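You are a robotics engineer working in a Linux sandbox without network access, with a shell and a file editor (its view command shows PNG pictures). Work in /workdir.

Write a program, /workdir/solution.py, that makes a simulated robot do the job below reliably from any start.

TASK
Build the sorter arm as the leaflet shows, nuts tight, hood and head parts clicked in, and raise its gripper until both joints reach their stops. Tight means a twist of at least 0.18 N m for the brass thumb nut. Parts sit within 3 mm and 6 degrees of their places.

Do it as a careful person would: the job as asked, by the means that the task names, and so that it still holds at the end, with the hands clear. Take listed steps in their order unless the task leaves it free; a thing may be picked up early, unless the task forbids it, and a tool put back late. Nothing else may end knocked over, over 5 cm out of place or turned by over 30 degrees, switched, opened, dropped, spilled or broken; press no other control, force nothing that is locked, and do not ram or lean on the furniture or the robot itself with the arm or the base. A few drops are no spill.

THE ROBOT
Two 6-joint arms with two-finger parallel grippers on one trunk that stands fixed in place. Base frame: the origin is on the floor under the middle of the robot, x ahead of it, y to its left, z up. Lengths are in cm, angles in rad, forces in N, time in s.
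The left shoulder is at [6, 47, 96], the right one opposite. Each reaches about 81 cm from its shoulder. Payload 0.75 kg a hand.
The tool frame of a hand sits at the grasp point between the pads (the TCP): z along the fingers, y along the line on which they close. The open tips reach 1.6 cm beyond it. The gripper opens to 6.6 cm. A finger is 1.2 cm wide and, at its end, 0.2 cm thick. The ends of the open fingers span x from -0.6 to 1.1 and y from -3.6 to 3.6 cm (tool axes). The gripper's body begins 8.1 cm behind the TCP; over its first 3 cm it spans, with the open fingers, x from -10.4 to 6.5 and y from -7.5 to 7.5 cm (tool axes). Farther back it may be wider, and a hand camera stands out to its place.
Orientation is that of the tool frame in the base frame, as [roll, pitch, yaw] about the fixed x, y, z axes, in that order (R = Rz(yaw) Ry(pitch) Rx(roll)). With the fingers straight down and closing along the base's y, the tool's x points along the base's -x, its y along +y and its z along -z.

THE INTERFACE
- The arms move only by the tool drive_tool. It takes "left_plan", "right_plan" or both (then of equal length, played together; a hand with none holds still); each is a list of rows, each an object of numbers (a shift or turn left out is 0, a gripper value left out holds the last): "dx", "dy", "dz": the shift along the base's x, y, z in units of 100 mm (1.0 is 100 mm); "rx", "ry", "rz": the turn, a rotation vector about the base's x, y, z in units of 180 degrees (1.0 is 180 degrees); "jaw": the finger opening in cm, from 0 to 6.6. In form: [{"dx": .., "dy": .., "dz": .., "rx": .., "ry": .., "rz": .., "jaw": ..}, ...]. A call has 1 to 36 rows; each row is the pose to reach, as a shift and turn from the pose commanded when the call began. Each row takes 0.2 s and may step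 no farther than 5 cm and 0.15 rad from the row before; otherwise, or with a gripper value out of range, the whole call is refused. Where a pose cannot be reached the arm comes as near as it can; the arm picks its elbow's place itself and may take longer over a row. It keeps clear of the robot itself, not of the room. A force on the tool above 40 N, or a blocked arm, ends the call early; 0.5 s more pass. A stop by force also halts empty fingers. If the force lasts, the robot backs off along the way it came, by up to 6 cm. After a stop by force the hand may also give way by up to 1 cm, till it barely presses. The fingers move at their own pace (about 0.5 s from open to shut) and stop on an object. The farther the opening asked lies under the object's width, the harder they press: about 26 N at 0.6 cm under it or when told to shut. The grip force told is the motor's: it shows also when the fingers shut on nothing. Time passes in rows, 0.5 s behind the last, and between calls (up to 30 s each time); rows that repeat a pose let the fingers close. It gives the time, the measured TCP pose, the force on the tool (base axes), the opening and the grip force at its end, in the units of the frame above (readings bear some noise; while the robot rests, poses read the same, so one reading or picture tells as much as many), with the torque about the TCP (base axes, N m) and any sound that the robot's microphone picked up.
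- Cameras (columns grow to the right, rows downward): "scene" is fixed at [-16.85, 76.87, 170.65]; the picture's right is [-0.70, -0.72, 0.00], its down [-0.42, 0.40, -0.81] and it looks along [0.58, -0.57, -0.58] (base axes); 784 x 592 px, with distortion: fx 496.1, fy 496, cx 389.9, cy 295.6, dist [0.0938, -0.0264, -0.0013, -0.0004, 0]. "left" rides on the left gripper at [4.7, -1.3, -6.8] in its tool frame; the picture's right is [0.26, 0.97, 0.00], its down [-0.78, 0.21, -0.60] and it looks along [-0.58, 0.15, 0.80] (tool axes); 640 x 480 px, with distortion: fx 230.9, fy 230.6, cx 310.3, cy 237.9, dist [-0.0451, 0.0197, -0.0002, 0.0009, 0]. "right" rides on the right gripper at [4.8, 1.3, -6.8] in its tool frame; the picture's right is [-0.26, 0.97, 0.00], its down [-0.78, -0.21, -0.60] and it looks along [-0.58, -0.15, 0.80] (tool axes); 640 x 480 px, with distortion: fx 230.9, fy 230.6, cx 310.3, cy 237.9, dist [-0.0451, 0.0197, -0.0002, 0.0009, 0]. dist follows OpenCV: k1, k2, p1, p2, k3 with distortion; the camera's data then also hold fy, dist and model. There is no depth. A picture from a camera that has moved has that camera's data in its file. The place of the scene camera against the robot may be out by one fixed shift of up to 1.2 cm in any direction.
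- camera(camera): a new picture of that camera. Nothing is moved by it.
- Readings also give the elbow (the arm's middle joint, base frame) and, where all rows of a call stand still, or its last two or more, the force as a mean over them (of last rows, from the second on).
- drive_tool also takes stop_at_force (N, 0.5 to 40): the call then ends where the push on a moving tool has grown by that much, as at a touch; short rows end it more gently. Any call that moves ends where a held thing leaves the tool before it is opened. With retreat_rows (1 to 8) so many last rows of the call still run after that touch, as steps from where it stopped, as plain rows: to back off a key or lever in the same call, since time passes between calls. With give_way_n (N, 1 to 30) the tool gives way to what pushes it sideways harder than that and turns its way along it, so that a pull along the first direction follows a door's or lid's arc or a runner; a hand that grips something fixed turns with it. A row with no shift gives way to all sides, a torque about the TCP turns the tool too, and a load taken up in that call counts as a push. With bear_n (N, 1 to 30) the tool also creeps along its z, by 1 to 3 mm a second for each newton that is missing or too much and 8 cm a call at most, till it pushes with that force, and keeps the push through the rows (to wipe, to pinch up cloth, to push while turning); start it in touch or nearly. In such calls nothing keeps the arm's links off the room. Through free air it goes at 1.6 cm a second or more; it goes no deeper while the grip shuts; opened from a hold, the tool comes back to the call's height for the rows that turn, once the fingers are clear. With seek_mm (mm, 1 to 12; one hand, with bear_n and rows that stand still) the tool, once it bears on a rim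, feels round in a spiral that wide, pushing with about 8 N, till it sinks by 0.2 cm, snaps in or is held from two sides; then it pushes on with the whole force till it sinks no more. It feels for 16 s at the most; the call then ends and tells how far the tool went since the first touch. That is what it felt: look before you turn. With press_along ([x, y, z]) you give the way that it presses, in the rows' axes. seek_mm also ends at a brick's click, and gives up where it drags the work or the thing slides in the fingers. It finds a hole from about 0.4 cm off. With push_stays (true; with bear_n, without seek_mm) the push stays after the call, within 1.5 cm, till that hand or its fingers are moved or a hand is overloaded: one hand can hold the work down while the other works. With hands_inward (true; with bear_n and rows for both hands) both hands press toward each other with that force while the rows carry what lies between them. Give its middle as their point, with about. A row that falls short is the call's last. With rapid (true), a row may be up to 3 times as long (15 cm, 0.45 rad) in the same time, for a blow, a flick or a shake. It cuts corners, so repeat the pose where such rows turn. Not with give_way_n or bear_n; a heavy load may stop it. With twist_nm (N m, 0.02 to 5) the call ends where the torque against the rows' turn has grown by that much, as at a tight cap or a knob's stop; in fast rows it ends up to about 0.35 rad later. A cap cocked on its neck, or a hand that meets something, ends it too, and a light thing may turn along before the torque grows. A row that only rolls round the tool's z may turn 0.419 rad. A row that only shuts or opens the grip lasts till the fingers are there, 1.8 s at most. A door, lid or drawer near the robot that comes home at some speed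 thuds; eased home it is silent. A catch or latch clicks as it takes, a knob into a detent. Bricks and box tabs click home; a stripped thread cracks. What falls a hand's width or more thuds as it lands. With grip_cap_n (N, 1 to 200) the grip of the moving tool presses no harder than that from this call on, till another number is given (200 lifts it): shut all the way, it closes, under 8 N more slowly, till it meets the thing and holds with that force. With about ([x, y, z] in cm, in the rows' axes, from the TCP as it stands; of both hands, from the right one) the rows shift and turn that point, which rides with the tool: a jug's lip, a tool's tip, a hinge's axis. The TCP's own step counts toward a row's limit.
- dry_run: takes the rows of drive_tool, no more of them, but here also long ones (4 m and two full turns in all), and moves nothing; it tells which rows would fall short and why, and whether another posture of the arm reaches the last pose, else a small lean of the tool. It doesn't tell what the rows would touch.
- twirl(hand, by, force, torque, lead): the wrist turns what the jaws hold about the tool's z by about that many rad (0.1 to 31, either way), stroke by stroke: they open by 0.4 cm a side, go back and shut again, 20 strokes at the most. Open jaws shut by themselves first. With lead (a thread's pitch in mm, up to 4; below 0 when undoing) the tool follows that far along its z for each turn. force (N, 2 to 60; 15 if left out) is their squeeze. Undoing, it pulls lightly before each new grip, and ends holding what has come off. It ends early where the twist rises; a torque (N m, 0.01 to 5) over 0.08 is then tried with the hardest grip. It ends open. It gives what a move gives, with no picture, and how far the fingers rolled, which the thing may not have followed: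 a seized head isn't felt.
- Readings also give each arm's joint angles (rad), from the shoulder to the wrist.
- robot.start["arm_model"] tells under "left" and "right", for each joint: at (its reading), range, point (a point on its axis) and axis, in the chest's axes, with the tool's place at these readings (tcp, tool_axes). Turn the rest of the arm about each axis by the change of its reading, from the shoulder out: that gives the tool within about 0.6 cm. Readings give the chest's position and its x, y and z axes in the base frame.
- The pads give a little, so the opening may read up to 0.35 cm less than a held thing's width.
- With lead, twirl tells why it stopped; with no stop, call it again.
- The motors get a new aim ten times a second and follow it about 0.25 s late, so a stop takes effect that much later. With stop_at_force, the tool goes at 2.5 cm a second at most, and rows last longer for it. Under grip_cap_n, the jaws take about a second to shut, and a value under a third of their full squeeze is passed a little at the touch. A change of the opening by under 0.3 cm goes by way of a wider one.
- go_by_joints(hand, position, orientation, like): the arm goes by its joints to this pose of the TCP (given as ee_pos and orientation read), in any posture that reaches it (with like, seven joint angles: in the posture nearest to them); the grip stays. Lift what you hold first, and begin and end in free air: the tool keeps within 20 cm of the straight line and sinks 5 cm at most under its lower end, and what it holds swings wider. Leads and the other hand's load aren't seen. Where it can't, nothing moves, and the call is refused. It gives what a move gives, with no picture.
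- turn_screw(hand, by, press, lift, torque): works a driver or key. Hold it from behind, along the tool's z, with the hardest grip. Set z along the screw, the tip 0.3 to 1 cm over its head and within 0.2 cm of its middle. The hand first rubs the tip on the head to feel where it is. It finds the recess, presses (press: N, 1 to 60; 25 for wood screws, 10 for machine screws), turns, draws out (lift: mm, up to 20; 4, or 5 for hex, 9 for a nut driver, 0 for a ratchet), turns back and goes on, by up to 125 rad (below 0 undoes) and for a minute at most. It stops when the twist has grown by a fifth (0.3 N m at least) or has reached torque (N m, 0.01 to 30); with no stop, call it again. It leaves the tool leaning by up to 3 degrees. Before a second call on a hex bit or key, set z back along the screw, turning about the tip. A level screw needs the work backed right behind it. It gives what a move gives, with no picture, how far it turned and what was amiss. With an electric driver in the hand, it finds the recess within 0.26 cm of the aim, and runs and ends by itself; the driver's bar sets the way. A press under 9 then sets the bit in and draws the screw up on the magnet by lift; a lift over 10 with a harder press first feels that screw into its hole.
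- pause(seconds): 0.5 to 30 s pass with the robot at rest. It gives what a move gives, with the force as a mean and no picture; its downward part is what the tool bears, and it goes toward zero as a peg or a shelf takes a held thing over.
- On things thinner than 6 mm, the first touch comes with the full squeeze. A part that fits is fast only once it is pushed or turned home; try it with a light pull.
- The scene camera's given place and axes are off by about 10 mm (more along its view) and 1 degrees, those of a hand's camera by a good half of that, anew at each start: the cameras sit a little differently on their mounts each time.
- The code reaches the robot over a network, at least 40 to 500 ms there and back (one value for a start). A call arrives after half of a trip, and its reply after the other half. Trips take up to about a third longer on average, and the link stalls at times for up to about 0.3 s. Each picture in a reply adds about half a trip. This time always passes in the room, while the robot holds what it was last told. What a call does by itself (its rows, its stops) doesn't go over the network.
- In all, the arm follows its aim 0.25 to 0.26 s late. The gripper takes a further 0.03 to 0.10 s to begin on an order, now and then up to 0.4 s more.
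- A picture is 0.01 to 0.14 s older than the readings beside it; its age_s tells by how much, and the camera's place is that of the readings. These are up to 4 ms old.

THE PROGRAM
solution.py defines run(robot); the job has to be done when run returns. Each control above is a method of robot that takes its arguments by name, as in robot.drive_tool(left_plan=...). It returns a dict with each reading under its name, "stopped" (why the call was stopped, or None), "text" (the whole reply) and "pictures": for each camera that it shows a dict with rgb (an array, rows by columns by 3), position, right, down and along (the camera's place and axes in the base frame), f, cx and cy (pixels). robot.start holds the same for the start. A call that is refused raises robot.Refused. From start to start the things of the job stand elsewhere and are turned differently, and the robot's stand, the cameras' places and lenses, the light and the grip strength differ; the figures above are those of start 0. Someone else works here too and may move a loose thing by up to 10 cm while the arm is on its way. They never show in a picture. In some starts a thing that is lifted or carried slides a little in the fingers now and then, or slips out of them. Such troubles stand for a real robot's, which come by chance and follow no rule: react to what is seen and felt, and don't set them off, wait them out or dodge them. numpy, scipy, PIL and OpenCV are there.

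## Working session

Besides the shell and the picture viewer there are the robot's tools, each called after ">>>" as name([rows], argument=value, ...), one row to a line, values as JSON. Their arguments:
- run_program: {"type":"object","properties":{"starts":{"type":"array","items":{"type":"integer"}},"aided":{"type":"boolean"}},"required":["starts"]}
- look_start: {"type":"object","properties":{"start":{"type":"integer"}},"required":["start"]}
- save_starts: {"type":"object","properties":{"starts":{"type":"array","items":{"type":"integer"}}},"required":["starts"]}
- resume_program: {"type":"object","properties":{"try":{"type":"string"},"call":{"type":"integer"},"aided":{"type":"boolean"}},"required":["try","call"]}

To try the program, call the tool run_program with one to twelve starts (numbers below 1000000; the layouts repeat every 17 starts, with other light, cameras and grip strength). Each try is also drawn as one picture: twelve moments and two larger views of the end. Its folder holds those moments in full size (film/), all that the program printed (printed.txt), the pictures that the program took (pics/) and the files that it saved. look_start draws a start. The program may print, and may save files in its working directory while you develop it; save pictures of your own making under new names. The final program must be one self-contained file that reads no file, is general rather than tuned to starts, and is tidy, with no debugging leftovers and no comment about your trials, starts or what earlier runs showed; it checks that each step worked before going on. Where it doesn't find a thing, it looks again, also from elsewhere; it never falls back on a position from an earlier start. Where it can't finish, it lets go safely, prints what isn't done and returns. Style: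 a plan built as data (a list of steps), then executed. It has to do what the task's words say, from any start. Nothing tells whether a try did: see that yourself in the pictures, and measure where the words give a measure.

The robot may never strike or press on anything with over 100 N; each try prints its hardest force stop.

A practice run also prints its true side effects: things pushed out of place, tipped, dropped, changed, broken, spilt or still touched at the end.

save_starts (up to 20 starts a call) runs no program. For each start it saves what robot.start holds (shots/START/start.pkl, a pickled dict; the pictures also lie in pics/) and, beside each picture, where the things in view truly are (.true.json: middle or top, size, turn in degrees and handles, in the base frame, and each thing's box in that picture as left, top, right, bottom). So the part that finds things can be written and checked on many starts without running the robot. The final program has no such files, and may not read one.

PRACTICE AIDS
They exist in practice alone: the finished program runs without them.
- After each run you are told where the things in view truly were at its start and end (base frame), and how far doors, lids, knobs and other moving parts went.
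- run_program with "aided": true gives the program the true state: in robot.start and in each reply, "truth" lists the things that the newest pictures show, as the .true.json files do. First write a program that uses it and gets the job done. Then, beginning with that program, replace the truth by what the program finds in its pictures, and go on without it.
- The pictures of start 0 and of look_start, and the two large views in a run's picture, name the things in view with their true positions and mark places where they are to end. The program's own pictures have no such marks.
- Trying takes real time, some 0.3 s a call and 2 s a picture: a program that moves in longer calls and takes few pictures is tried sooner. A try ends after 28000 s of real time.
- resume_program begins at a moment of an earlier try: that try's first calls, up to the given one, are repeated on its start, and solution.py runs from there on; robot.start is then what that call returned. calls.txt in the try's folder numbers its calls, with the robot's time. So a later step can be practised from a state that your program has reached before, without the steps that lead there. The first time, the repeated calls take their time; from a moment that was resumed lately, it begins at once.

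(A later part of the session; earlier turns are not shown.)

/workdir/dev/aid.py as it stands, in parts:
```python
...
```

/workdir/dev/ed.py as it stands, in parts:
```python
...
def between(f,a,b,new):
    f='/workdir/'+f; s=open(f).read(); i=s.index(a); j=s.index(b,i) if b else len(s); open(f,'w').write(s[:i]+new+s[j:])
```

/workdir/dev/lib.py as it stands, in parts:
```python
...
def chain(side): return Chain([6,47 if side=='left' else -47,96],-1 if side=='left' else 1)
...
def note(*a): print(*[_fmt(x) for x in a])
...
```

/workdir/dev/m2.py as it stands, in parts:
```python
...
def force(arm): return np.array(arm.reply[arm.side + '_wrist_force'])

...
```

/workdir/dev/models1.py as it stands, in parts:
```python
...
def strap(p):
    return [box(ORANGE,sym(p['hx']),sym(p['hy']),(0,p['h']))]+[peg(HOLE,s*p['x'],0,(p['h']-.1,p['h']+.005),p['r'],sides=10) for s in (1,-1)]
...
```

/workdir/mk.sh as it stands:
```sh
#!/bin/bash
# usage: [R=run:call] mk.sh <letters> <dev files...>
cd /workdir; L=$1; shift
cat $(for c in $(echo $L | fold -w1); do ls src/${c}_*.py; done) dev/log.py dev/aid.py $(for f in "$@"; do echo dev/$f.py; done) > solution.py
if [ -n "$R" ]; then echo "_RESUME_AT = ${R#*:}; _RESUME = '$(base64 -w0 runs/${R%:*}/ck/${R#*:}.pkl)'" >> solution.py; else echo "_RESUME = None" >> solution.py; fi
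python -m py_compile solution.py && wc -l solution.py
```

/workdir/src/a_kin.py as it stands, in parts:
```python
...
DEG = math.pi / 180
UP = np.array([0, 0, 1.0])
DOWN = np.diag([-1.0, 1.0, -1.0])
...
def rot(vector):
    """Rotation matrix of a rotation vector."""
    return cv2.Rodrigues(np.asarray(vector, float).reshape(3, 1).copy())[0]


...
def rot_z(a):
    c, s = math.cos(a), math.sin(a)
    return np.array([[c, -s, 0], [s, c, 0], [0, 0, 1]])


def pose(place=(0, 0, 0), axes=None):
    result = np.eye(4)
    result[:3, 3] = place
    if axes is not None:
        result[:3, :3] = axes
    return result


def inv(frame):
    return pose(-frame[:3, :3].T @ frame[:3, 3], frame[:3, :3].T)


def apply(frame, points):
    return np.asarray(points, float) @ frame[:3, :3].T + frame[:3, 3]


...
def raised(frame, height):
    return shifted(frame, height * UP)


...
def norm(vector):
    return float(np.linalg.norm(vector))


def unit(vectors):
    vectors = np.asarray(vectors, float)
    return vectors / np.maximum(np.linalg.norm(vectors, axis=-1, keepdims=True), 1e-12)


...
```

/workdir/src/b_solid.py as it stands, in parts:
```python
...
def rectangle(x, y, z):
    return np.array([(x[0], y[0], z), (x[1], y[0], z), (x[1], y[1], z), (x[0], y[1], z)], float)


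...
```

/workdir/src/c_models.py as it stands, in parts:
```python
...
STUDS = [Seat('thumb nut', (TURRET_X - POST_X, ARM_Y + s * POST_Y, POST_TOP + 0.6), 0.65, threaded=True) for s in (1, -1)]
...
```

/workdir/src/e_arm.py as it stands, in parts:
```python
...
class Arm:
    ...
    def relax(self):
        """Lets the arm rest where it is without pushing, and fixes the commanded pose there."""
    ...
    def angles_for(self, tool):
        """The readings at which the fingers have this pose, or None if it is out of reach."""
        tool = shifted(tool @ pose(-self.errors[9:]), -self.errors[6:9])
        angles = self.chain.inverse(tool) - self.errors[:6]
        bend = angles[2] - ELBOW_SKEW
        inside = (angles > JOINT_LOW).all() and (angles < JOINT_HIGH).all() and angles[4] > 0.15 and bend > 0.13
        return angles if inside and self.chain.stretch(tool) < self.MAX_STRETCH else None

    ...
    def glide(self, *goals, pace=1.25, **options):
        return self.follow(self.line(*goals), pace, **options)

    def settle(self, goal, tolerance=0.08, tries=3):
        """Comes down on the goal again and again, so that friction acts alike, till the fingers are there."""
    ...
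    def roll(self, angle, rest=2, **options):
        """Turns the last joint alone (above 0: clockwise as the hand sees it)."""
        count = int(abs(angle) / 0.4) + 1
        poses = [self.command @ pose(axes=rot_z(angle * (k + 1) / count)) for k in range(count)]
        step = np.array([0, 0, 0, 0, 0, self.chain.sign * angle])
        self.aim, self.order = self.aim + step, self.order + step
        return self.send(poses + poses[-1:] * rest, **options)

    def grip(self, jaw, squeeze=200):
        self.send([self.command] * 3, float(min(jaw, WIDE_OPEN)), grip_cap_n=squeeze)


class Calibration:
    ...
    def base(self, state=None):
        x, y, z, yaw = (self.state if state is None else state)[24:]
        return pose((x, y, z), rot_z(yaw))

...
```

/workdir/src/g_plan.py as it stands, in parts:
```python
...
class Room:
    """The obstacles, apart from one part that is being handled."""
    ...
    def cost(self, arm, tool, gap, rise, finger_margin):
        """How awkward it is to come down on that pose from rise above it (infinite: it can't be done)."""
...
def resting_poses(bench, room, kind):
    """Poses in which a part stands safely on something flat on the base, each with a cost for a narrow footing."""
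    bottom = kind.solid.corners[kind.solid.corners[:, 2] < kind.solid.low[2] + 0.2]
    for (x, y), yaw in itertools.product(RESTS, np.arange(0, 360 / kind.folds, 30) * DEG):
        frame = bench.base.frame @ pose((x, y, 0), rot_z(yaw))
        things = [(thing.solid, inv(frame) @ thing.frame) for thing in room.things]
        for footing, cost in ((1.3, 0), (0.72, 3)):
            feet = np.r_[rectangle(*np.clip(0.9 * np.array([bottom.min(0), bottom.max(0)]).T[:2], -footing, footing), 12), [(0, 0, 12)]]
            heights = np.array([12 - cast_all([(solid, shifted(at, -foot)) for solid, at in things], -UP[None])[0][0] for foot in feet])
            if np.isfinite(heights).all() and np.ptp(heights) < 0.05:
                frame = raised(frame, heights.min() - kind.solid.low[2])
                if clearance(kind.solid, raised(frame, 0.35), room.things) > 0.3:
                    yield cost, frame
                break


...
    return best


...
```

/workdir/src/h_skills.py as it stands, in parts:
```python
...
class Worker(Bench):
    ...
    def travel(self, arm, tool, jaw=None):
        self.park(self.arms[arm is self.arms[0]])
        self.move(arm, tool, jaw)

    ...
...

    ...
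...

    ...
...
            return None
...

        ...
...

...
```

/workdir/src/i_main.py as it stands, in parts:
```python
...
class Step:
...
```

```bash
    options = landings(bench, room, seat, bench.arms, grasps_of(part.kind))
    leg = direct_leg(room, part.kind, part.frame, options)
    if options and leg.cost > options[0].cost + RELAY_COST:
        relay = relay_leg(bench, room, part, options)
        if relay.cost + RELAY_COST / 2 < leg.cost:
            return replace(relay, cost=relay.cost + RELAY_COST / 2)
    return leg


def best_of(options, trouble):
    """The cheapest of (cost, ...) options, without its cost."""
    cost, *best = min(options, key=lambda option: option[0], default=(math.inf,))
    if cost == math.inf:
        raise Trouble(trouble)
    return best


def plan_press(bench, part):
    """The arm, and the pose in which its shut fingertips touch the middle of the part's top."""
    room = Room(bench, part)
    top = apply(part.frame, (0, 0, 12 - part.solid.cast(12 * UP, -UP[None])[0][0]))
    options = []
    for arm, yaw, lean in itertools.product(bench.arms, range(0, 360, 45), range(-30, 31, 10)):
        tool = pose(top, part.frame[:3, :3] @ rot_z(yaw * DEG) @ DOWN @ rot_y(lean * DEG)) @ pose((-0.6 * np.sign(lean), 0, -TIP))
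        options.append((abs(lean) / 30 + room.cost(arm, raised(tool, -0.5), 0.0, 3.0, 0.1), arm, tool))
    return best_of(options, 'no hand can press on it')


def plan_spin(bench, nut):
    """The arm, and its axes at the start of a stroke, to turn a nut by the last joint alone with as little lean as can be."""
    room, options = Room(bench, nut), []
    for arm, lean in itertools.product(bench.arms, range(0, 16)):
        inward = unit((arm.chain.shoulder - nut.frame[:3, 3]) * (1, 1, 0))
        axes = rot(np.cross(UP, inward) * lean * DEG) @ DOWN
        for yaw in (0, math.pi):
            tool = pose(nut.frame[:3, 3], axes @ rot_z(yaw))
            angles = arm.angles_for(tool)
            if angles is not None:
                tool = tool @ pose(axes=rot_z(-STROKE - arm.chain.sign * angles[5]))
                costs = [room.cost(arm, tool @ pose(axes=rot_z(roll)), NUT_OPEN, 1.5, 0.0) for roll in np.linspace(0, 2 * STROKE, 7)]
                options.append((0.3 * lean + max(costs), arm, tool[:3, :3]))
                break
    return best_of(options, 'no hand can turn it')


def hook(base, along, flip, share):
    """The pose of a hand that points along that direction, with its open fingers around the forearm's tube."""
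    forearm = base @ lifted(share)[1]
    across = flip * unit(np.cross(along, forearm[:3, :3] @ TUBE_AXIS))
    return pose(apply(forearm, ELBOW_PIVOT + 6.8 * TUBE_AXIS) + 0.6 * along, np.c_[np.cross(across, along), across, along])


def plan_lift(bench):
    """The arm, its direction and which way up it is, to lift the forearm from the side."""
    room, base, options = Room(bench), bench.base.frame, []
    for arm, side, swing, dip, flip in itertools.product(bench.arms, (90, -90), (0, 15, -15), (5, 15, 25), (1, -1)):
        along = base[:3, :3] @ rot_z((side + swing) * DEG) @ rot_y(dip * DEG)[:, 0]
        tools = [hook(base, along, flip, share) for share in (0, 0.25, 0.5, 0.75, 1, 1.15)]
        postures = [arm.angles_for(tool) for tool in [tools[0] @ BACKED_OFF, *tools, tools[4] @ BACKED_OFF]]
        if all(angles is not None for angles in postures) and np.abs(np.diff(postures, axis=0)).max() < 0.9:
            body = min(room.body_room(arm, angles) for angles in postures)
            limits = min(np.minimum(angles - JOINT_LOW, JOINT_HIGH - angles).min() for angles in postures)
            if body > 0.8:
                cost = (dip + abs(swing)) / 30 + 2 * ramp(body, 2.5, 0.8) + 2 * ramp(limits, 0.3, 0) + 2 * (tools[0][2, 0] < 0)
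                options.append((cost + ramp(max(map(arm.chain.stretch, tools)), 48, 60), arm, along, flip))
    return best_of(options, 'no hand reaches the forearm')
''')
sub(f,"HOVER, PICK_HOVER, FREE, RELAY_COST, STROKE = 1.5, 4.0, 2.0, 3.0, 2.2","HOVER, PICK_HOVER, FREE, RELAY_COST = 1.5, 4.0, 2.0, 3.0\nSTROKE, NUT_OPEN, HOOK_OPEN, BACKED_OFF = 2.2, 3.5, 5.0, pose((0, 0, -7))")
sub('src/a_kin.py',"from dataclasses import dataclass","from collections import Counter\nfrom dataclasses import dataclass, replace")
E
cat > src/h_skills.py <<'E'


# ---------------------------------------------------------------- skills

# Poses to look from: (ahead, aside, heading, lean), for the base from the robot and for the parts from the base.
LOOKOUTS = ((26, 20, 0, 15), (22, 10, 0, 22), (33, 28, -25, 8), (30, 14, 0, 3))
SURVEYS = (((-11, 26, 0, 12), (-1, 44, -90, 0), (-11, 47, 0, 12), (-1, 24, 90, 0)),
           ((-16, 36, 0, 15), (-3, 56, -70, 0), (-5, 32, 0, 0), (-8, 38, 70, 0)),
           ((-18, 22, 0, 10), (-8, 36, -110, 0), (-16, 58, 0, 10), (3, 46, 30, 10)))
DITHER = 0.1 * np.array([(0, 0, 0), (0, 0, 0), (1, 0, 0), (0, 1, 0), (-1, 0, 0), (0, -1, 0)])
LIGHT_GRIP, TIGHT = 10, 0.3


def stance(arm, place, heading, lean):
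    """A pose to look from, as near to that place as the arm reaches."""
    tool = pose(place, rot_z(heading * DEG) @ rot_y(-lean * DEG) @ DOWN)
    for _ in range(60):
        if arm.angles_for(tool) is not None and arm.chain.stretch(tool) < 59:
            return tool
        tool = shifted(tool, unit((arm.chain.shoulder - tool[:3, 3]) * (1, 1, 0)))
    raise Trouble(f'the {arm.side} arm has no pose to look from')


def squared(grasp, in_hand):
    """The part's pose in the hand once the fingers have centred it and turned it square."""
    frame = pose(axes=rot(np.cross(in_hand[:3, :3] @ grasp.tool[:3, 1], (0, 1, 0)))) @ in_hand
    return shifted(frame, (0, -apply(frame, grasp.tool[:3, 3])[1], 0))


def nearest_turn(kind, frame, like):
    return min(turns_of(kind, frame), key=lambda turn: norm(difference(turn, like)[3:]))


class Worker(Bench):
    def __init__(self, robot):
        super().__init__(robot)
        self.views, self.origin, self.base_known = [], None, False

    # -- getting about

    def move(self, arm, tool, jaw=None):
        angles = arm.angles_for(tool)
        if angles is None:
            raise Trouble(f'the {arm.side} arm does not reach')
        stopped = arm.follow(Room(self, arm.held).way(arm, angles) if self.base_known else [angles], jaw=jaw)
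        if stopped:
            raise Trouble(stopped)

    def park(self, arm):
        home = stance(arm, (26, 40 * arm.sign, 106), 0, 0)
        if norm(difference(arm.tool, home)[:3]) > 6:
            self.move(arm, home)

    def travel(self, arm, tool, jaw=None):
        self.park(self.arms[arm is self.arms[0]])
        self.move(arm, tool, jaw)

    # -- finding things

    def lookout(self, arm, ahead, aside, heading, lean):
        return stance(arm, (ahead, aside * arm.sign + 3, 105), heading * arm.sign, lean)

    def find_base(self):
        """Learns how each camera sits on its hand, and where the base stands."""
        for place in LOOKOUTS:
            for arm in self.arms:
                self.move(arm, self.lookout(arm, *place), WIDE_OPEN)
            self.views = [self.look(arm) for arm in self.arms]
            for view in self.views:
                view.arm.mount = inv(fit_mount(view).frame)
                if self.base_known and self.sight_base(view) or self.search_base(view):
                    self.base_known = True
            if self.base_known:
                return
        raise Trouble('the base is not to be seen')

    def find_base_again(self):
        for place, arm in itertools.product(LOOKOUTS, self.arms):
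            if not arm.held:
                self.travel(arm, self.lookout(arm, *place), WIDE_OPEN)
                view = self.look(arm)
                fit = self.fit_base(view)
                if self.sight_base(view) if fit and fit.score > 0.55 else self.search_base(view):
                    return
        raise Trouble('the base is not to be seen')

    def sweep(self, arm, places):
        """Looks over the desk on that arm's side of the base."""
        views = []
        for ahead, aside, heading, lean in places:
            x, y = self.base.frame[:2, 3]
            self.move(arm, stance(arm, (x + ahead, y + aside * arm.sign, 100), heading * arm.sign, lean), WIDE_OPEN)
            views.append(self.look(arm))
            self.sight_base(views[-1])
        return views

    def survey(self):
        for places in SURVEYS[:2]:
            if self.missing():
                self.views += [view for arm in self.arms for view in self.sweep(arm, places)]
                self.take_stock(self.views)
                note('stock', len(self.parts), *[p.kind.name for p in self.parts if check_truth(self, p) > 1.5])  # dev

    def search(self, kind):
        """Looks for a missing part, first on the side where it was last thought to be."""
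        last = [place for other, place in self.mistakes if other is kind]
        arms = self.arms[::-1] if last and last[-1][1] < self.base.frame[1, 3] else self.arms
        views = {arm: [] for arm in arms}
        for places, arm in itertools.product(SURVEYS, arms):
            self.park(self.arms[arm is self.arms[0]])
            views[arm] += self.sweep(arm, places)
            for part in [part for part in self.parts if not part.seat]:
                if self.weigh(views[arm], part.kind, part.frame, [self.base])[0] < 0.25:
                    self.parts.remove(part)
            self.take_stock(views[arm], 28)
            note('stock', len(self.parts), *[p.kind.name for p in self.parts if check_truth(self, p) > 1.5])  # dev
            if self.loose(kind):
                return
        raise Trouble(f'the {kind.name} is not to be seen')

    def close_look(self, arm, part, slack):
        view = self.look(arm)
        fit = self.sight_part(view, part, slack)
        if not fit:
            self.forget(part)
            raise Trouble(f'the {part.kind.name} is not where it was')
        return view, fit

    # -- taking and placing

    def pick(self, part, leg):
        arm, grasp = leg.arm, leg.grasp
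        part.frame = leg.frame
        self.travel(arm, raised(part.frame @ grasp.tool, PICK_HOVER), grasp.wide)
        self.close_look(arm, part, 1.2)
        arm.glide(raised(part.frame @ grasp.tool, PICK_HOVER - 1.5), raised(part.frame @ grasp.tool, 1.8))
        view, fit = self.close_look(arm, part, 0.4)
        self.check_turn(view, part, fit)
        for _ in range(3):
            goal = part.frame @ grasp.tool
            arm.settle(raised(goal, 1.5), 0.12, 2)
            arm.glide(goal, free=False)
            view, fit = self.close_look(arm, part, 0.25)
            error = difference(inv(part.frame @ grasp.tool) @ arm.tool, np.eye(4))
            note(' at', fit.merit, error)  # dev
            if (np.abs(error) < (0.2, 0.3, 0.2, 0.06, 0.06, 0.08)).all():
                break
        self.check_turn(view, part, fit)
        arm.grip(0.0)
        if not -0.45 < arm.gap - grasp.width < grasp.play:
            note(' gap', arm.gap - grasp.width)  # dev
            arm.grip(grasp.wide)
            raise Trouble(f'the fingers did not close on the {part.kind.name}')
        arm.held, arm.grasp, arm.in_hand = part, grasp, squared(grasp, inv(arm.tool) @ part.frame)
        self.origin = part.frame
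        arm.glide(raised(arm.tool, PICK_HOVER))
        self.check_hold(arm)
        fit = self.sight_held(self.look(arm))
        note(' held', fit.merit, fit.step, arm.gap - grasp.width)  # dev

    def check_hold(self, arm):
        part = arm.held
        if part and arm.gap < arm.grasp.width - 0.7:
            part.frame, arm.held = arm.tool @ arm.in_hand, None
            self.parts.remove(part)
            raise Trouble(f'the {part.kind.name} slipped out of the fingers')

    def sight_work(self, arm, target, touching=False):
        """Looks at the base and the held part; gives the part's step from its target in the base's frame."""
        self.check_hold(arm)
        view = self.look(arm)
        base = self.fit_base(view) if touching else self.sight_base(view)
        if not base and not touching:
            raise Trouble('the base is not where it was')
        held = self.sight_held(view)
        frame = view.eye @ base.frame if touching and base else self.base.frame
        error = difference(inv(frame) @ arm.held.frame, target)
        note('  touch' if touching else '  see', base and base.score, held.merit, error, true_error(self, arm.held, target), f'F{arm.force[2]:.0f}')  # dev
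        return error

    def tool_for(self, arm, target, height=0.0):
        return raised(self.base.frame @ target @ inv(arm.in_hand), height)

    def align(self, arm, target, height):
        for _ in range(3):
            arm.settle(self.tool_for(arm, target, height))
            before = self.tool_for(arm, target)
            self.sight_work(arm, target)
            if norm(difference(self.tool_for(arm, target), before) * (1, 1, 0.5, 6, 6, 6)) < 0.12:
                break

    def lower(self, arm, target, entry, play=0.3):
        """Brings the held part down to its target, through the guide that begins entry above it."""
        self.travel(arm, self.tool_for(arm, target, entry + HOVER))
        self.sight_work(arm, target)
        for offset in DITHER:
            aim = shifted(target, offset * play / 0.3)
            self.align(arm, aim, entry + 0.6)
            arm.touch_down(self.tool_for(arm, aim, entry - 0.4), entry + 0.6)
            error = self.sight_work(arm, target, touching=True)
            if error[2] < 0.25 and norm(error[:2]) < play:
                return
        raise Trouble(f'the {arm.held.kind.name} does not go into its place')

    def let_go(self, arm):
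        arm.relax()
        arm.held.frame = arm.tool @ arm.in_hand
        arm.grip(max(arm.gap, arm.grasp.width) + 0.6)
        arm.held = None
        clear = raised(arm.tool, 3.0)
        if arm.glide(clear):
            arm.glide(clear)

    def put_back(self, arm):
        """Sets the held part down where it was picked up."""
        goal = self.origin @ inv(arm.in_hand)
        self.travel(arm, raised(goal, 2.0))
        self.check_hold(arm)
        arm.touch_down(raised(goal, 0.2), 1.2)
        self.let_go(arm)

    def fetch(self, seat):
        """Gets a part for the seat into a hand that can put it there, if need be by way of a rest on the base."""
        kind = KINDS[seat.kind]
        for arm in self.arms:
            if arm.held:
                options = landings(self, Room(self, arm.held), seat, [arm], [arm.grasp])
                if options:
                    return options[0]
                self.put_back(arm)
        if not self.loose(kind):
            self.search(kind)
        parts = self.loose(kind)
        for _ in range(3):
            legs = [(plan_leg(self, part, seat), part) for part in parts]
            leg, part = best_of([(leg.cost, leg, part) for leg, part in legs], f'no hand can take the {kind.name}')
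            note(seat.kind, leg.arm.side, describe(leg.grasp), leg.cost, 'relay' * (leg.rest is not None))  # dev
            self.pick(part, leg)
            if leg.rest is None:
                return self.fetch(seat)
            self.lower(leg.arm, inv(self.base.frame) @ leg.rest, 0.5)
            self.let_go(leg.arm)
            parts = [part]
        raise Trouble(f'no hand can bring the {kind.name} to its place')

    def offset_of(self, part, seat):
        return difference(nearest_turn(part.kind, inv(self.base.frame) @ part.frame, seat.frame), seat.frame)

    def inspect(self, arm, part, seat):
        """Looks at a part that is on the base; gives its step from the seat, or None if it isn't seen there."""
        view = self.look(arm)
        self.sight_base(view)
        fit = self.sight_part(view, part, 0.3)
        note(' done', fit and fit.merit, self.offset_of(part, seat), true_error(self, part, seat.frame))  # dev
        return fit and self.offset_of(part, seat)

    def register(self, part, seat, height=0.0):
        play = np.array([0.1, 0.1, 0, 0, 0, 0.02])
        part.frame = self.base.frame @ raised(nudged(seat.frame, np.clip(self.offset_of(part, seat), -play, play)), height)
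        part.seat = seat
        self.renew_landmarks()

    def put(self, seat):
        landing = self.fetch(seat)
        arm, part = landing.arm, landing.arm.held
        mark('held')  # dev
        clicks = self.clicks + 1
        self.lower(arm, seat.frame @ landing.cant, seat.entry)
        if seat.clicks and not tilt_of(landing.cant):
            self.push_home(arm, self.tool_for(arm, seat.frame), clicks)
        self.let_go(arm)
        part.frame = self.base.frame @ seat.frame
        step = self.inspect(arm, part, seat)
        if step is not None and (norm(step[:2]) > 0.3 or step[2] > 0.45 or norm(step[3:]) > 6 * DEG):
            raise Trouble(f'the {seat.kind} does not sit in its place')
        self.register(part, seat)

    # -- fastening

    def part_in(self, seat):
        return next(part for part in self.parts if part.seat is seat)

    def push_home(self, arm, goal, clicks):
        """Pushes on beneath the goal, ever harder, till so many parts have clicked in."""
        for depth in np.arange(0.4, 3.3, 0.4):
            if self.clicks >= clicks or arm.force[2] > 28 or arm.glide(raised(goal, -depth), pace=0.6, free=False):
                break
            note('  push', depth, arm.force, difference(arm.tool, goal))  # dev

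    def click(self, seat):
        """Presses on the part, and then on those before it, till each of them has been heard to click in."""
        parts = [part for part in self.parts if part.seat and part.seat.clicks]
        for part in sorted(parts, key=lambda part: norm(np.subtract(part.seat.place, seat.place))):
            if self.clicks < len(parts):
                arm, goal = plan_press(self, part)
                note('press', part.kind.name, arm.side, tilt_of(goal @ pose(axes=DOWN)) / DEG)  # dev
                self.travel(arm, raised(goal, 2.5), 0.0)
                self.sight_base(self.look(arm))
                arm, goal = plan_press(self, part)
                arm.settle(raised(goal, 0.8), 0.15)
                self.push_home(arm, raised(goal, 0.2), self.clicks + 1)
                arm.glide(raised(goal, 2.5))
        if self.clicks < len(parts):
            raise Trouble(f'the {seat.kind} does not click in')

    def start_nut(self, seat):
        """Sets a nut on its stud and turns it into the thread before letting go."""
        arm = self.fetch(seat).arm
        nut, top = arm.held, raised(seat.frame, seat.entry - 0.1)
        mark('held')  # dev
        self.lower(arm, top, 0.1, 0.14)
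        arm.relax()
        arm.grip(0.0, LIGHT_GRIP)
        arm.roll(np.clip(STROKE - arm.rolled, 0.3, STROKE), twist_nm=0.1)
        say(self, arm, 'first', seat)  # dev
        self.check_hold(arm)
        arm.in_hand = inv(arm.tool) @ self.base.frame @ top
        step = self.sight_work(arm, top, touching=True)
        if norm(step[:2]) > 0.2 or step[2] > 0.25:
            arm.grip(0.0)
            raise Trouble('the nut does not take the thread')
        self.let_go(arm)
        nut.frame = self.base.frame @ top
        self.register(nut, seat, seat.entry - 0.1)

    def nut_height(self, arm, nut):
        seat = nut.seat
        step = self.inspect(arm, nut, seat)
        if step is None or norm(step[:2]) > 0.5:
            return None
        self.register(nut, seat, np.clip(step[2], 0, seat.entry))
        return step[2]

    def tighten(self, seat):
        """Runs the nut down in strokes with a light grip, then draws it tight with a hard one."""
        nut = self.part_in(seat)
        arm, axes = plan_spin(self, nut)
        note('spin', arm.side, tilt_of(pose(axes=axes @ DOWN)) / DEG)  # dev

        def poise():
            height = (inv(self.base.frame @ seat.frame) @ nut.frame)[2, 3]
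            return pose(apply(self.base.frame @ seat.frame, (0, 0, 1.15 + 0.6 * height + norm(axes[:2, 2]))), axes) @ pose((0, 0, -1.2))

        def astray():
            return norm(apply(arm.tool, (0, 0, 1.2)) - apply(poise(), (0, 0, 1.2)))

        self.travel(arm, raised(poise(), 2.0), NUT_OPEN)
        resists = False
        for _ in range(24):
            height = self.nut_height(arm, nut)
            if height is None:
                raise Trouble('the nut is not seen on its stud')
            if astray() > 0.2:
                arm.settle(poise(), 0.1)
                arm.relax()
            if resists and height < 0.2 and self.draw_tight(arm):
                arm.glide(raised(arm.tool, 3.0))
                return
            arm.grip(0.0, LIGHT_GRIP)
            say(self, arm, 'shut', seat)  # dev
            resists = False
            while arm.gap > 2.2 and not resists and arm.rolled < STROKE - 0.5 and astray() < 0.45:
                resists = arm.roll(min(STROKE, STROKE - arm.rolled), twist_nm=0.1) is not None or arm.twist > 0.1
                say(self, arm, 'roll', seat)  # dev
            arm.grip(NUT_OPEN)
            if astray() > 0.35:
                arm.glide(raised(arm.tool, 1.8))
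            arm.roll(-STROKE - arm.rolled)
        raise Trouble('the nut does not get tight')

    def draw_tight(self, arm):
        arm.grip(0.0)
        for _ in range(18):
            if arm.gap < 2.2 or arm.twist > TIGHT or arm.roll(0.03, rest=4):
                break
            note('  tight', f'{arm.angles[5]:.3f} lag {arm.angles[5] - arm.aim[5]:.3f} tw {arm.twist:.3f}', arm.gap, arm.force)  # dev
        tight = arm.gap > 2.2 and arm.twist > TIGHT
        arm.relax()
        arm.grip(NUT_OPEN)
        return tight

    # -- raising

    def lift_arm(self):
        """Hooks a finger under the forearm's tube and lifts it till the stops hold it back."""
        arm, along, flip = plan_lift(self)
        note('lift', arm.side, along, flip)  # dev

        def tool(share, contact=0.0):
            frame = hook(self.base.frame, along, flip, share)
            return frame @ pose((0, np.sign(hook(self.base.frame, along, flip, 1)[2, 1]) * contact * (HOOK_OPEN / 2 - TUBE_RADIUS), 0))

        for backing in (BACKED_OFF, pose((0, 0, -4))):
            self.travel(arm, tool(0) @ backing, HOOK_OPEN)
            fit = self.sight_base(self.look(arm))
            note(' side', fit and fit.score, arm.angles)  # dev
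        mark('side')  # dev
        if arm.glide(tool(0) @ backing, tool(0)):
            raise Trouble('the fingers do not get around the forearm')
        self.look(arm)  # dev
        for share in np.linspace(0, 1, 11):
            arm.glide(tool(share, 1), free=False)
            self.look(arm)  # dev
            note(' up', share, arm.force, difference(arm.tool, tool(share, 1)), joints_now())  # dev
        for height in np.arange(0.3, 1.6, 0.3):
            arm.glide(raised(tool(1, 1), height), pace=0.6, free=False)
            self.look(arm)  # dev
            note(' over', height, arm.force, difference(arm.tool, tool(1, 1)), joints_now())  # dev
        arm.glide(tool(1))
        self.look(arm)  # dev
        note(' free', joints_now())  # dev
        arm.glide(tool(1) @ BACKED_OFF)
        self.look(arm)  # dev
        note(' off', joints_now())  # dev

    # -- after trouble

    def recover(self):
        """Brings the hands into free air and makes sure of the base."""
        for arm in self.arms:
            self.check_hold(arm)
        if self.base_known:
            self.find_base_again()

    def stand_clear(self):
        for arm in self.arms:
            if arm.held:
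                self.put_back(arm)
        for arm in self.arms:
            self.park(arm)
E
cat > src/i_main.py <<'E'


# ---------------------------------------------------------------- the job

@dataclass(frozen=True)
class Step:
    goal: str
    skill: object
    seat: Seat = None


PLAN = [
    Step('base found', Worker.find_base),
    Step('parts found', Worker.survey),
    Step('turret servo in its pocket', Worker.put, TURRET_POCKET),
    Step('battery in its bay', Worker.put, BATTERY_BAY),
    *(Step(f'large servo {k} in its cradle', Worker.put, seat) for k, seat in enumerate(CRADLES, 1)),
    *(Step(f'strap {k} on its posts', Worker.put, seat) for k, seat in enumerate(STRAP_POSTS, 1)),
    *(Step(f'thumb nut {k} {goal}', skill, seat) for k, seat in enumerate(STUDS, 1)
      for goal, skill in (('on its stud', Worker.start_nut), ('tight', Worker.tighten))),
    Step('servo board on its pins', Worker.put, BOARD_PINS),
    *(Step(f'{seat.kind} {goal}', skill, seat) for seat in (HOOD_PAD, *HEAD_POCKETS)
      for goal, skill in (('in its place', Worker.put), ('clicked in', Worker.click))),
    Step('arm raised to its stops', Worker.lift_arm),
    Step('hands clear', Worker.stand_clear),
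]
ATTEMPTS = 6


def carry_out(worker, step):
    for attempt in range(ATTEMPTS):
        try:
            if attempt:
                worker.recover()
            step.skill(worker, *[step.seat] if step.seat else [])
            return True
        except (Trouble, worker.robot.Refused) as trouble:
            print(f'{step.goal}: {trouble}')
            note('TROUBLE', step.goal, trouble)  # dev
            mark('trouble')  # dev
    return False
E
cat >> dev/aid.py <<'E'
def say(b, arm, tag, seat):
    note('  ' + tag, f'q6 {arm.angles[5]:.2f} tw {arm.twist:.3f} gap {arm.gap:.2f}', arm.force, apply(inv(b.base.frame @ seat.frame) @ arm.tool, (0, 0, 1.2)) * 10)
def joints_now():
    r = _S['robot']
    return [(t['name'][:4], t.get('now', t['centre'])) for t in r.truth if 'arm' in t['name']]
def execute(robot, plan):
    b = begin(Worker, robot)
    while _S['step'] < len(plan):
        step = plan[_S['step']]
        if not carry_out(b, step):
            note('GAVE UP', step.goal); return
        _S['step'] += 1
        mark('step')
    note('FINISHED')
E
python - <<'E'
from dev.ed import sub
sub('dev/aid.py',"'held': b.parts.index(a.held) if a.held else None}","'held': b.parts.index(a.held) if a.held else None, 'grasp': a.grasp and grasps_of(a.held.kind).index(a.grasp) if a.held else None}")
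sub('dev/aid.py',"if k not in ('solid', 'kind')}, 'kind': p.kind.name}","if k not in ('solid', 'kind')}, 'kind': p.kind.name, 'seat': _SEATS.index(p.seat) if p.seat else None}")
sub('dev/aid.py',"extra=getattr(b, 'extra', None),","origin=b.origin, known=b.base_known, mistakes=[(k.name, p) for k, p in b.mistakes],")
sub('dev/aid.py',"if k != 'kind'}); b.parts.append(t)","if k != 'kind'}); t.seat = None if p.get('seat') is None else _SEATS[p['seat']]; b.parts.append(t)")
sub('dev/aid.py',"else b.parts[s['held']]","else b.parts[s['held']]; a.grasp = grasps_of(a.held.kind)[s['grasp']] if a.held and s.get('grasp') is not None else None")
sub('dev/aid.py',"b.extra = d.get('extra');","b.origin = d.get('origin'); b.base_known = d.get('known', True); b.mistakes = [(KINDS[k], p) for k, p in d.get('mistakes', [])];")
sub('dev/aid.py',"_ARM = ","_SEATS = [TURRET_POCKET, BATTERY_BAY, *CRADLES, *STRAP_POSTS, *STUDS, BOARD_PINS, HOOD_PAD, *HEAD_POCKETS]\n_ARM = ")
sub('dev/lib.py',"'abcdefgh'","'abcdefghi'")
E
cat > dev/t9.py <<'E'
from t6 import *
ORDER=[TURRET_POCKET,BATTERY_BAY]+SEATS[2:]
for n in map(int,sys.argv[1:]):
    b=bench_of(n); t0=time.time(); print(n,end=' ')
    for seat in ORDER:
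        k=KINDS[seat.kind]; P=b.loose(k); s=seat.kind[:2]+seat.kind[-2:]
        if not P: print(s,'absent',end=' | '); continue
        p=P[0]
        try:
            for i in range(3):
                t=time.time(); l,p=best_of([(l.cost,l,p) for l,p in [(plan_leg(b,p,seat),p) for p in P]],'none'); P=[p]; s+=f' {l.arm.side[0]}{describe(l.grasp)}={l.cost:.1f}'+(f'[{time.time()-t:.0f}s]' if time.time()-t>8 else '')
                if l.rest is None: break
                p.frame=l.rest; r=inv(b.base.frame)@l.rest; s+=f'>({r[0,3]:.0f},{r[1,3]:.0f})'
            p.frame=b.base.frame@seat.frame; p.seat=seat
            if seat.threaded: a,ax=plan_spin(b,p); s+=f' spin {a.side[0]}{tilt_of(pose(axes=ax@DOWN))/DEG:.0f}'
            if seat.clicks: a,g=plan_press(b,p); s+=f' press {a.side[0]}{tilt_of(g@pose(axes=DOWN))/DEG:.0f}'
        except Trouble as e: s+=' FAIL '+str(e)
        print(s,end=' | '); p.frame=b.base.frame@seat.frame; p.seat=seat
    try:
        a,al,fl=plan_lift(b); T=hook(b.base.frame,al,fl,0); print('lift',a.side[0],al,'cam up' if T[2,0]>0 else 'cam down',a.angles_for(T),end=' ')
    except Trouble as e: print('FAIL',e)
    print(f'{time.time()-t0:.0f}s')
E
cd dev; (python t9.py 15 11 0 2 12 > ../v/o1.txt 2>&1 &  python t9.py 1 5 16 13 > ../v/o2.txt 2>&1; wait); cat ../v/o1.txt ../v/o2.txt
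```

```text
15 tuvo r-0/0=0.0 | bary r180/40=7.7>(8,7) l180/25=4.1 | lavo l-90/0=0.7 | lavo l90/0=3.0>(-9,7) r-90/0=0.9 | stap l-0/0=1.0 | stap l180/10=1.8 | thut l180/3=0.9 FAIL no hand can turn it | thut l90/0=6.5[18s]>(-9,7) r180/0=1.0 FAIL no hand can turn it | serd r-90/0=6.6>(-9,7) l90/20=1.9 | hood r-0/30=8.0[10s]>(8,7) l180/30=4.6 FAIL no hand can press on it | wrvo r90/0=3.0>(-9,7) l-0/0=1.4 press l0 | wrra r180/0=2.3>(-9,7) l180/0=0.4 press l0 | claw r180/0=6.0>(-9,7) l-0/0=1.1 press l0 | lift l [ 0.9  -0.36 -0.26] cam up [ 1.19  0.43  2.24 -2.18  1.01 -1.03] 62s
11 tuvo r-90/-20=4.6>(2,-6) l180/-25=1.5 | bary r-0/-3=1.7 | lavo l-90/10=5.3 | lavo l-90/0=0.9 | stap l-0/30=2.5 | stap l-0/0=1.2 | thut l30/10=2.0 FAIL no hand can turn it | thut l-0/0=0.1 FAIL no hand can turn it | serd r-0/0=3.3>(12,-6) r90/25=1.0 | hood r180/30=4.6 FAIL no hand can press on it | wrvo r180/15=1.6 press r10 | wrra r180/10=0.5 press r10 | claw absent | lift r [ 0.96  0.26 -0.09] cam up [ 0.93  0.82  1.56 -2.25  0.92 -1.22] 10s
0 tuvo l45/45=3.5 | bary r-0/-10=2.2 | lavo l90/0=1.9 | lavo l90/3=0.7 | stap l-0/15=1.3 | stap l-0/0=1.2 | thut l-0/0=0.2 FAIL no hand can turn it | thut l-0/0=0.3 FAIL no hand can turn it | serd r-0/-10=4.5>(12,-6) l90/25=1.4 | hood r180/30=4.8 FAIL no hand can press on it | wrvo r90/40=2.1 press r30 | wrra r180/25=2.0 press r20 | claw r180/25=1.5 press r20 | lift l [ 0.97  0.   -0.26] cam up [ 0.98  0.82  1.4  -1.72  0.95 -0.27] 11s
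2 tuvo r-90/-20=3.1>(-9,-5) l135/0=0.2 | bary r-0/-3=1.7 | lavo l-90/10=3.0 | lavo l90/3=0.8 | stap l-0/20=1.4 | stap l-0/0=1.0 | thut l-0/0=0.3 FAIL no hand can turn it | thut l-0/0=0.0 FAIL no hand can turn it | serd r90/25=1.1 | hood r180/30=4.6 FAIL no hand can press on it | wrvo r180/3=1.1 press r0 | wrra r-0/0=0.1 press r0 | claw r-0/0=0.6 press r0 | lift r [ 0.93  0.25 -0.26] cam up [ 1.02  0.57  1.94 -2.12  0.9  -1.19] 11s
12 tuvo r-135/-20=3.2>(-9,-5) l135/0=0.2 | bary r-0/-3=1.6 | lavo l-90/6=1.9 | lavo l90/3=0.8 | stap l-0/15=1.3 | stap l-0/0=1.0 | thut l-0/0=0.0 FAIL no hand can turn it | thut l-0/0=0.1 FAIL no hand can turn it | serd r90/20=0.9 | hood r180/30=4.7 FAIL no hand can press on it | wrvo r-0/0=1.2 press r0 | wrra r180/0=0.2 press r0 | claw r-0/0=0.9 press r0 | lift r [ 0.93  0.25 -0.26] cam up [ 1.06  0.54  2.   -2.11  0.93 -1.17] 11s
1 tuvo r-90/-10=4.1>(12,-6) l135/-30=1.7 | bary r-0/-3=1.6 | lavo l-90/10=3.4 | lavo l90/3=0.7 | stap l-0/25=1.8 | stap l-0/0=1.1 | thut l30/3=1.0 FAIL no hand can turn it | thut l-0/0=0.2 FAIL no hand can turn it | serd r90/35=1.5 | hood r180/30=4.7 FAIL no hand can press on it | wrvo r90/40=1.9 press r20 | wrra r180/25=0.9 press r20 | claw r180/15=1.1 press r10 | lift l [ 0.97  0.   -0.26] cam up [ 1.03  0.95  1.13 -1.59  0.98 -0.44] 11s
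5 tuvo r45/40=4.5>(-9,-5) l135/0=0.3 | bary r-0/-3=1.5 | lavo l-90/10=5.6 | lavo l90/3=0.7 | stap l-0/30=2.5 | stap l-0/0=1.1 | thut l-120/-10=2.1 FAIL no hand can turn it | thut l-0/0=0.0 FAIL no hand can turn it | serd r-0/0=3.2>(12,-6) r90/25=1.0 | hood r180/30=4.6 FAIL no hand can press on it | wrvo r180/15=1.6 press r10 | wrra r180/10=0.5 press r10 | claw r-0/0=0.7 press r0 | lift r [ 0.96  0.26 -0.09] cam up [ 0.93  0.82  1.56 -2.25  0.92 -1.22] 11s
16 tuvo r-0/0=2.4>(12,-6) l90/-3=0.5 | bary r-0/-3=1.7 | lavo l90/3=0.7 | lavo l90/3=0.9 | stap l-0/0=1.0 | stap l-0/0=1.0 | thut l-0/0=0.0 FAIL no hand can turn it | thut l-0/6=0.7 FAIL no hand can turn it | serd r90/25=1.0 | hood r180/30=4.5 FAIL no hand can press on it | wrvo r-0/0=1.3 press r0 | wrra r-0/0=0.2 press r0 | claw r-0/0=0.8 press r0 | lift l [ 0.97  0.   -0.26] cam up [ 1.3   0.77  1.5  -1.54  1.2  -0.22] 15s
13 tuvo l-90/-30=2.6 | bary r-0/-3=1.6 | lavo l90/3=0.7 | lavo l90/3=0.8 | stap l-0/0=1.0 | stap l-0/0=1.0 | thut l-0/0=0.1 FAIL no hand can turn it | thut l-0/-3=0.7 FAIL no hand can turn it | serd r-0/0=3.0>(12,-6) l90/25=1.1 | hood r180/30=4.7 FAIL no hand can press on it | wrvo r180/15=1.6 press r10 | wrra r-0/-6=0.3 press r10 | claw r180/0=0.7 press r0 | lift l [ 0.97  0.   -0.26] cam up [ 1.17  0.7   1.66 -1.67  1.1  -0.13] 12s
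```

```bash
cd /workdir; python - <<'E'
from dev.ed import sub, between
f='src/g_plan.py'
sub(f,"room.cost(arm, raised(tool, -0.5), 0.0, 3.0, 0.1)","room.cost(arm, tool, 0.0, 3.0, 0.1)")
sub(f,"""            feet = np.r_[rectangle(*np.clip(0.9 * np.array([bottom.min(0), bottom.max(0)]).T[:2], -footing, footing), 12), [(0, 0, 12)]]
""","""            half_x, half_y = np.minimum(0.9 * bottom.max(0)[:2], (1.3, footing))
            feet = np.r_[rectangle((-half_x, half_x), (-half_y, half_y), 12), [(0, 0, 12)]]
""")
between(f,"def plan_spin","def hook",'''def spin_pose(seat_frame, axes, height=0.0):
    """The hand around a nut that is that high above its seat; the more it leans, the higher it keeps over the strap."""
    return pose(apply(seat_frame, (0, 0, 1.15 + 0.6 * height + norm(axes[:2, 2]))), axes) @ pose(-NUT_HOLD)


def plan_spin(bench, nut):
    """The arm, and its axes at the start of a stroke, to turn a nut by the last joint alone with as little lean as can be."""
    room, frame, options = Room(bench, nut), bench.base.frame @ nut.seat.frame, []
    for arm, lean in itertools.product(bench.arms, range(16)):
        inward = unit((arm.chain.shoulder - frame[:3, 3]) * (1, 1, 0))
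        tool = spin_pose(frame, rot(np.cross(UP, inward) * lean * DEG) @ rot_z(math.atan2(-inward[1], -inward[0])) @ DOWN)
        angles = arm.angles_for(tool)
        if angles is not None:
            tool = tool @ pose(axes=rot_z(-STROKE - arm.chain.sign * angles[5]))
            costs = [room.cost(arm, tool @ pose(axes=rot_z(roll)), NUT_OPEN, 2.4, 0.0) for roll in np.linspace(0, 2 * STROKE, 7)]
            options.append((0.3 * lean + max(costs), arm, tool[:3, :3]))
    return best_of(options, 'no hand can turn it')


''')
sub(f,"STROKE, NUT_OPEN, HOOK_OPEN, BACKED_OFF = 2.2, 3.5, 5.0, pose((0, 0, -7))","STROKE, NUT_OPEN, NUT_HOLD = 2.2, 3.5, np.array([0, 0, 1.2])\nHOOK_OPEN, BACKED_OFF = 5.0, pose((0, 0, -7))")
f='src/h_skills.py'
sub(f,"""            height = (inv(self.base.frame @ seat.frame) @ nut.frame)[2, 3]
            return pose(apply(self.base.frame @ seat.frame, (0, 0, 1.15 + 0.6 * height + norm(axes[:2, 2]))), axes) @ pose((0, 0, -1.2))
""","""            return spin_pose(self.base.frame @ seat.frame, axes, self.offset_of(nut, seat)[2])
""")
sub(f,"norm(apply(arm.tool, (0, 0, 1.2)) - apply(poise(), (0, 0, 1.2)))","norm(apply(arm.tool, NUT_HOLD) - apply(poise(), NUT_HOLD))")
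E
cd dev; (python t9.py 15 11  > ../v/o1.txt 2>&1 &  python t9.py 1 5 16 0 > ../v/o2.txt 2>&1; wait); cat ../v/o1.txt ../v/o2.txt
cat > m4.py <<'E'


def strip(b, seat):
    nut = b.part_in(seat); arm, axes = plan_spin(b, nut)
    goal = spin_pose(b.base.frame @ seat.frame, axes)
    b.travel(arm, raised(goal, 2), NUT_OPEN); b.nut_height(arm, nut); arm.settle(spin_pose(b.base.frame @ seat.frame, axes)); arm.relax(); arm.grip(0.0)
    for k in range(45):
        if arm.roll(0.02 if k < 4 else 0.05, rest=4): break
        note('  strip', f'{arm.angles[5]:.3f} lag {arm.angles[5] - arm.aim[5]:.3f} tw {arm.twist:.3f}', arm.gap, arm.force)
        if arm.gap < 2.3 or norm(arm.force[:2]) > 8: break
    arm.relax(); arm.grip(NUT_OPEN); arm.glide(raised(arm.tool, 3))

def run(robot):
    execute(robot, PLAN[:2] + PLAN[6:12] + [Step('strip', strip, STUDS[1])] + PLAN[-2:-1])
E
cd ..; ./mk.sh abcdefghi m4
```

```text
15 tuvo r-0/0=0.0 | bary r180/40=7.7>(8,7) l180/25=4.1 | lavo l-90/0=0.7 | lavo l90/0=3.0>(-9,7) r-90/0=0.9 | stap l-0/0=1.0 | stap l180/10=1.8 | thut l180/3=0.9 spin r0 | thut l90/0=6.5[18s]>(-9,7) r180/0=1.0 spin r0 | serd r-90/0=6.6>(-9,7) l90/20=1.9 | hood r-0/30=8.0[11s]>(8,7) l180/30=4.6 press l10 | wrvo r90/0=3.0>(-9,7) l-0/0=1.4 press l0 | wrra r180/0=2.3>(-9,7) l180/0=0.4 press l0 | claw r180/0=6.5>(-9,7) l-0/0=1.5 press l0 | lift l [ 0.9  -0.36 -0.26] cam up [ 1.19  0.43  2.24 -2.18  1.01 -1.03] 65s
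11 tuvo r-90/-20=4.6>(2,-6) l180/-25=1.5 | bary r-0/-3=1.7 | lavo l-90/10=5.3 | lavo l-90/0=0.9 | stap l-0/30=2.5 | stap l-0/0=1.2 | thut l30/10=2.0 spin l8 | thut l-0/0=0.1 spin l0 | serd r-0/0=3.3>(12,-6) r90/25=1.0 | hood r180/30=4.6 press r20 | wrvo r180/15=1.6 press r10 | wrra r180/10=0.5 press r10 | claw absent | lift r [ 0.96  0.26 -0.09] cam up [ 0.93  0.82  1.56 -2.25  0.92 -1.22] 11s
1 tuvo r-90/-10=4.1>(12,-6) l135/-30=1.7 | bary r-0/-3=1.6 | lavo l-90/10=3.4 | lavo l90/3=0.7 | stap l-0/25=1.8 | stap l-0/0=1.1 | thut l30/3=1.0 spin l1 | thut l-0/0=0.2 spin l0 | serd r90/35=1.5 | hood r180/30=4.7 press l20 | wrvo r90/40=1.9 press r20 | wrra r180/25=0.9 press r20 | claw r180/15=1.1 press r10 | lift l [ 0.97  0.   -0.26] cam up [ 1.03  0.95  1.13 -1.59  0.98 -0.44] 11s
5 tuvo r45/40=4.5>(-9,-5) l135/0=0.3 | bary r-0/-3=1.5 | lavo l-90/10=5.6 | lavo l90/3=0.7 | stap l-0/30=2.5 | stap l-0/0=1.1 | thut l-120/-10=2.1 spin l8 | thut l-0/0=0.0 spin l0 | serd r-0/0=3.2>(12,-6) r90/25=1.0 | hood r180/30=4.6 press r20 | wrvo r180/15=1.6 press r10 | wrra r180/10=0.5 press r10 | claw r-0/0=0.7 press r0 | lift r [ 0.96  0.26 -0.09] cam up [ 0.93  0.82  1.56 -2.25  0.92 -1.22] 11s
16 tuvo r-0/0=2.4>(12,-6) l90/-3=0.5 | bary r-0/-3=1.7 | lavo l90/3=0.7 | lavo l90/3=0.9 | stap l-0/0=1.0 | stap l-0/0=1.0 | thut l-0/0=0.0 spin l0 | thut l-0/6=0.7 spin l0 | serd r90/25=1.0 | hood r180/30=4.5 press l20 | wrvo r-0/0=1.3 press r0 | wrra r-0/0=0.2 press r0 | claw r-0/0=0.8 press r0 | lift l [ 0.97  0.   -0.26] cam up [ 1.3   0.77  1.5  -1.54  1.2  -0.22] 16s
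0 tuvo l45/45=3.5 | bary r-0/-10=2.2 | lavo l90/0=1.9 | lavo l90/3=0.7 | stap l-0/15=1.3 | stap l-0/0=1.2 | thut l-0/0=0.2 spin l0 | thut l-0/0=0.3 spin l0 | serd r-0/-10=4.5>(12,-6) l90/25=1.4 | hood r180/30=4.8 press l20 | wrvo r90/40=2.1 press r30 | wrra r180/25=2.0 press r20 | claw r180/25=1.5 press r20 | lift l [ 0.97  0.   -0.26] cam up [ 0.98  0.82  1.4  -1.72  0.95 -0.27] 13s
2161 solution.py
```

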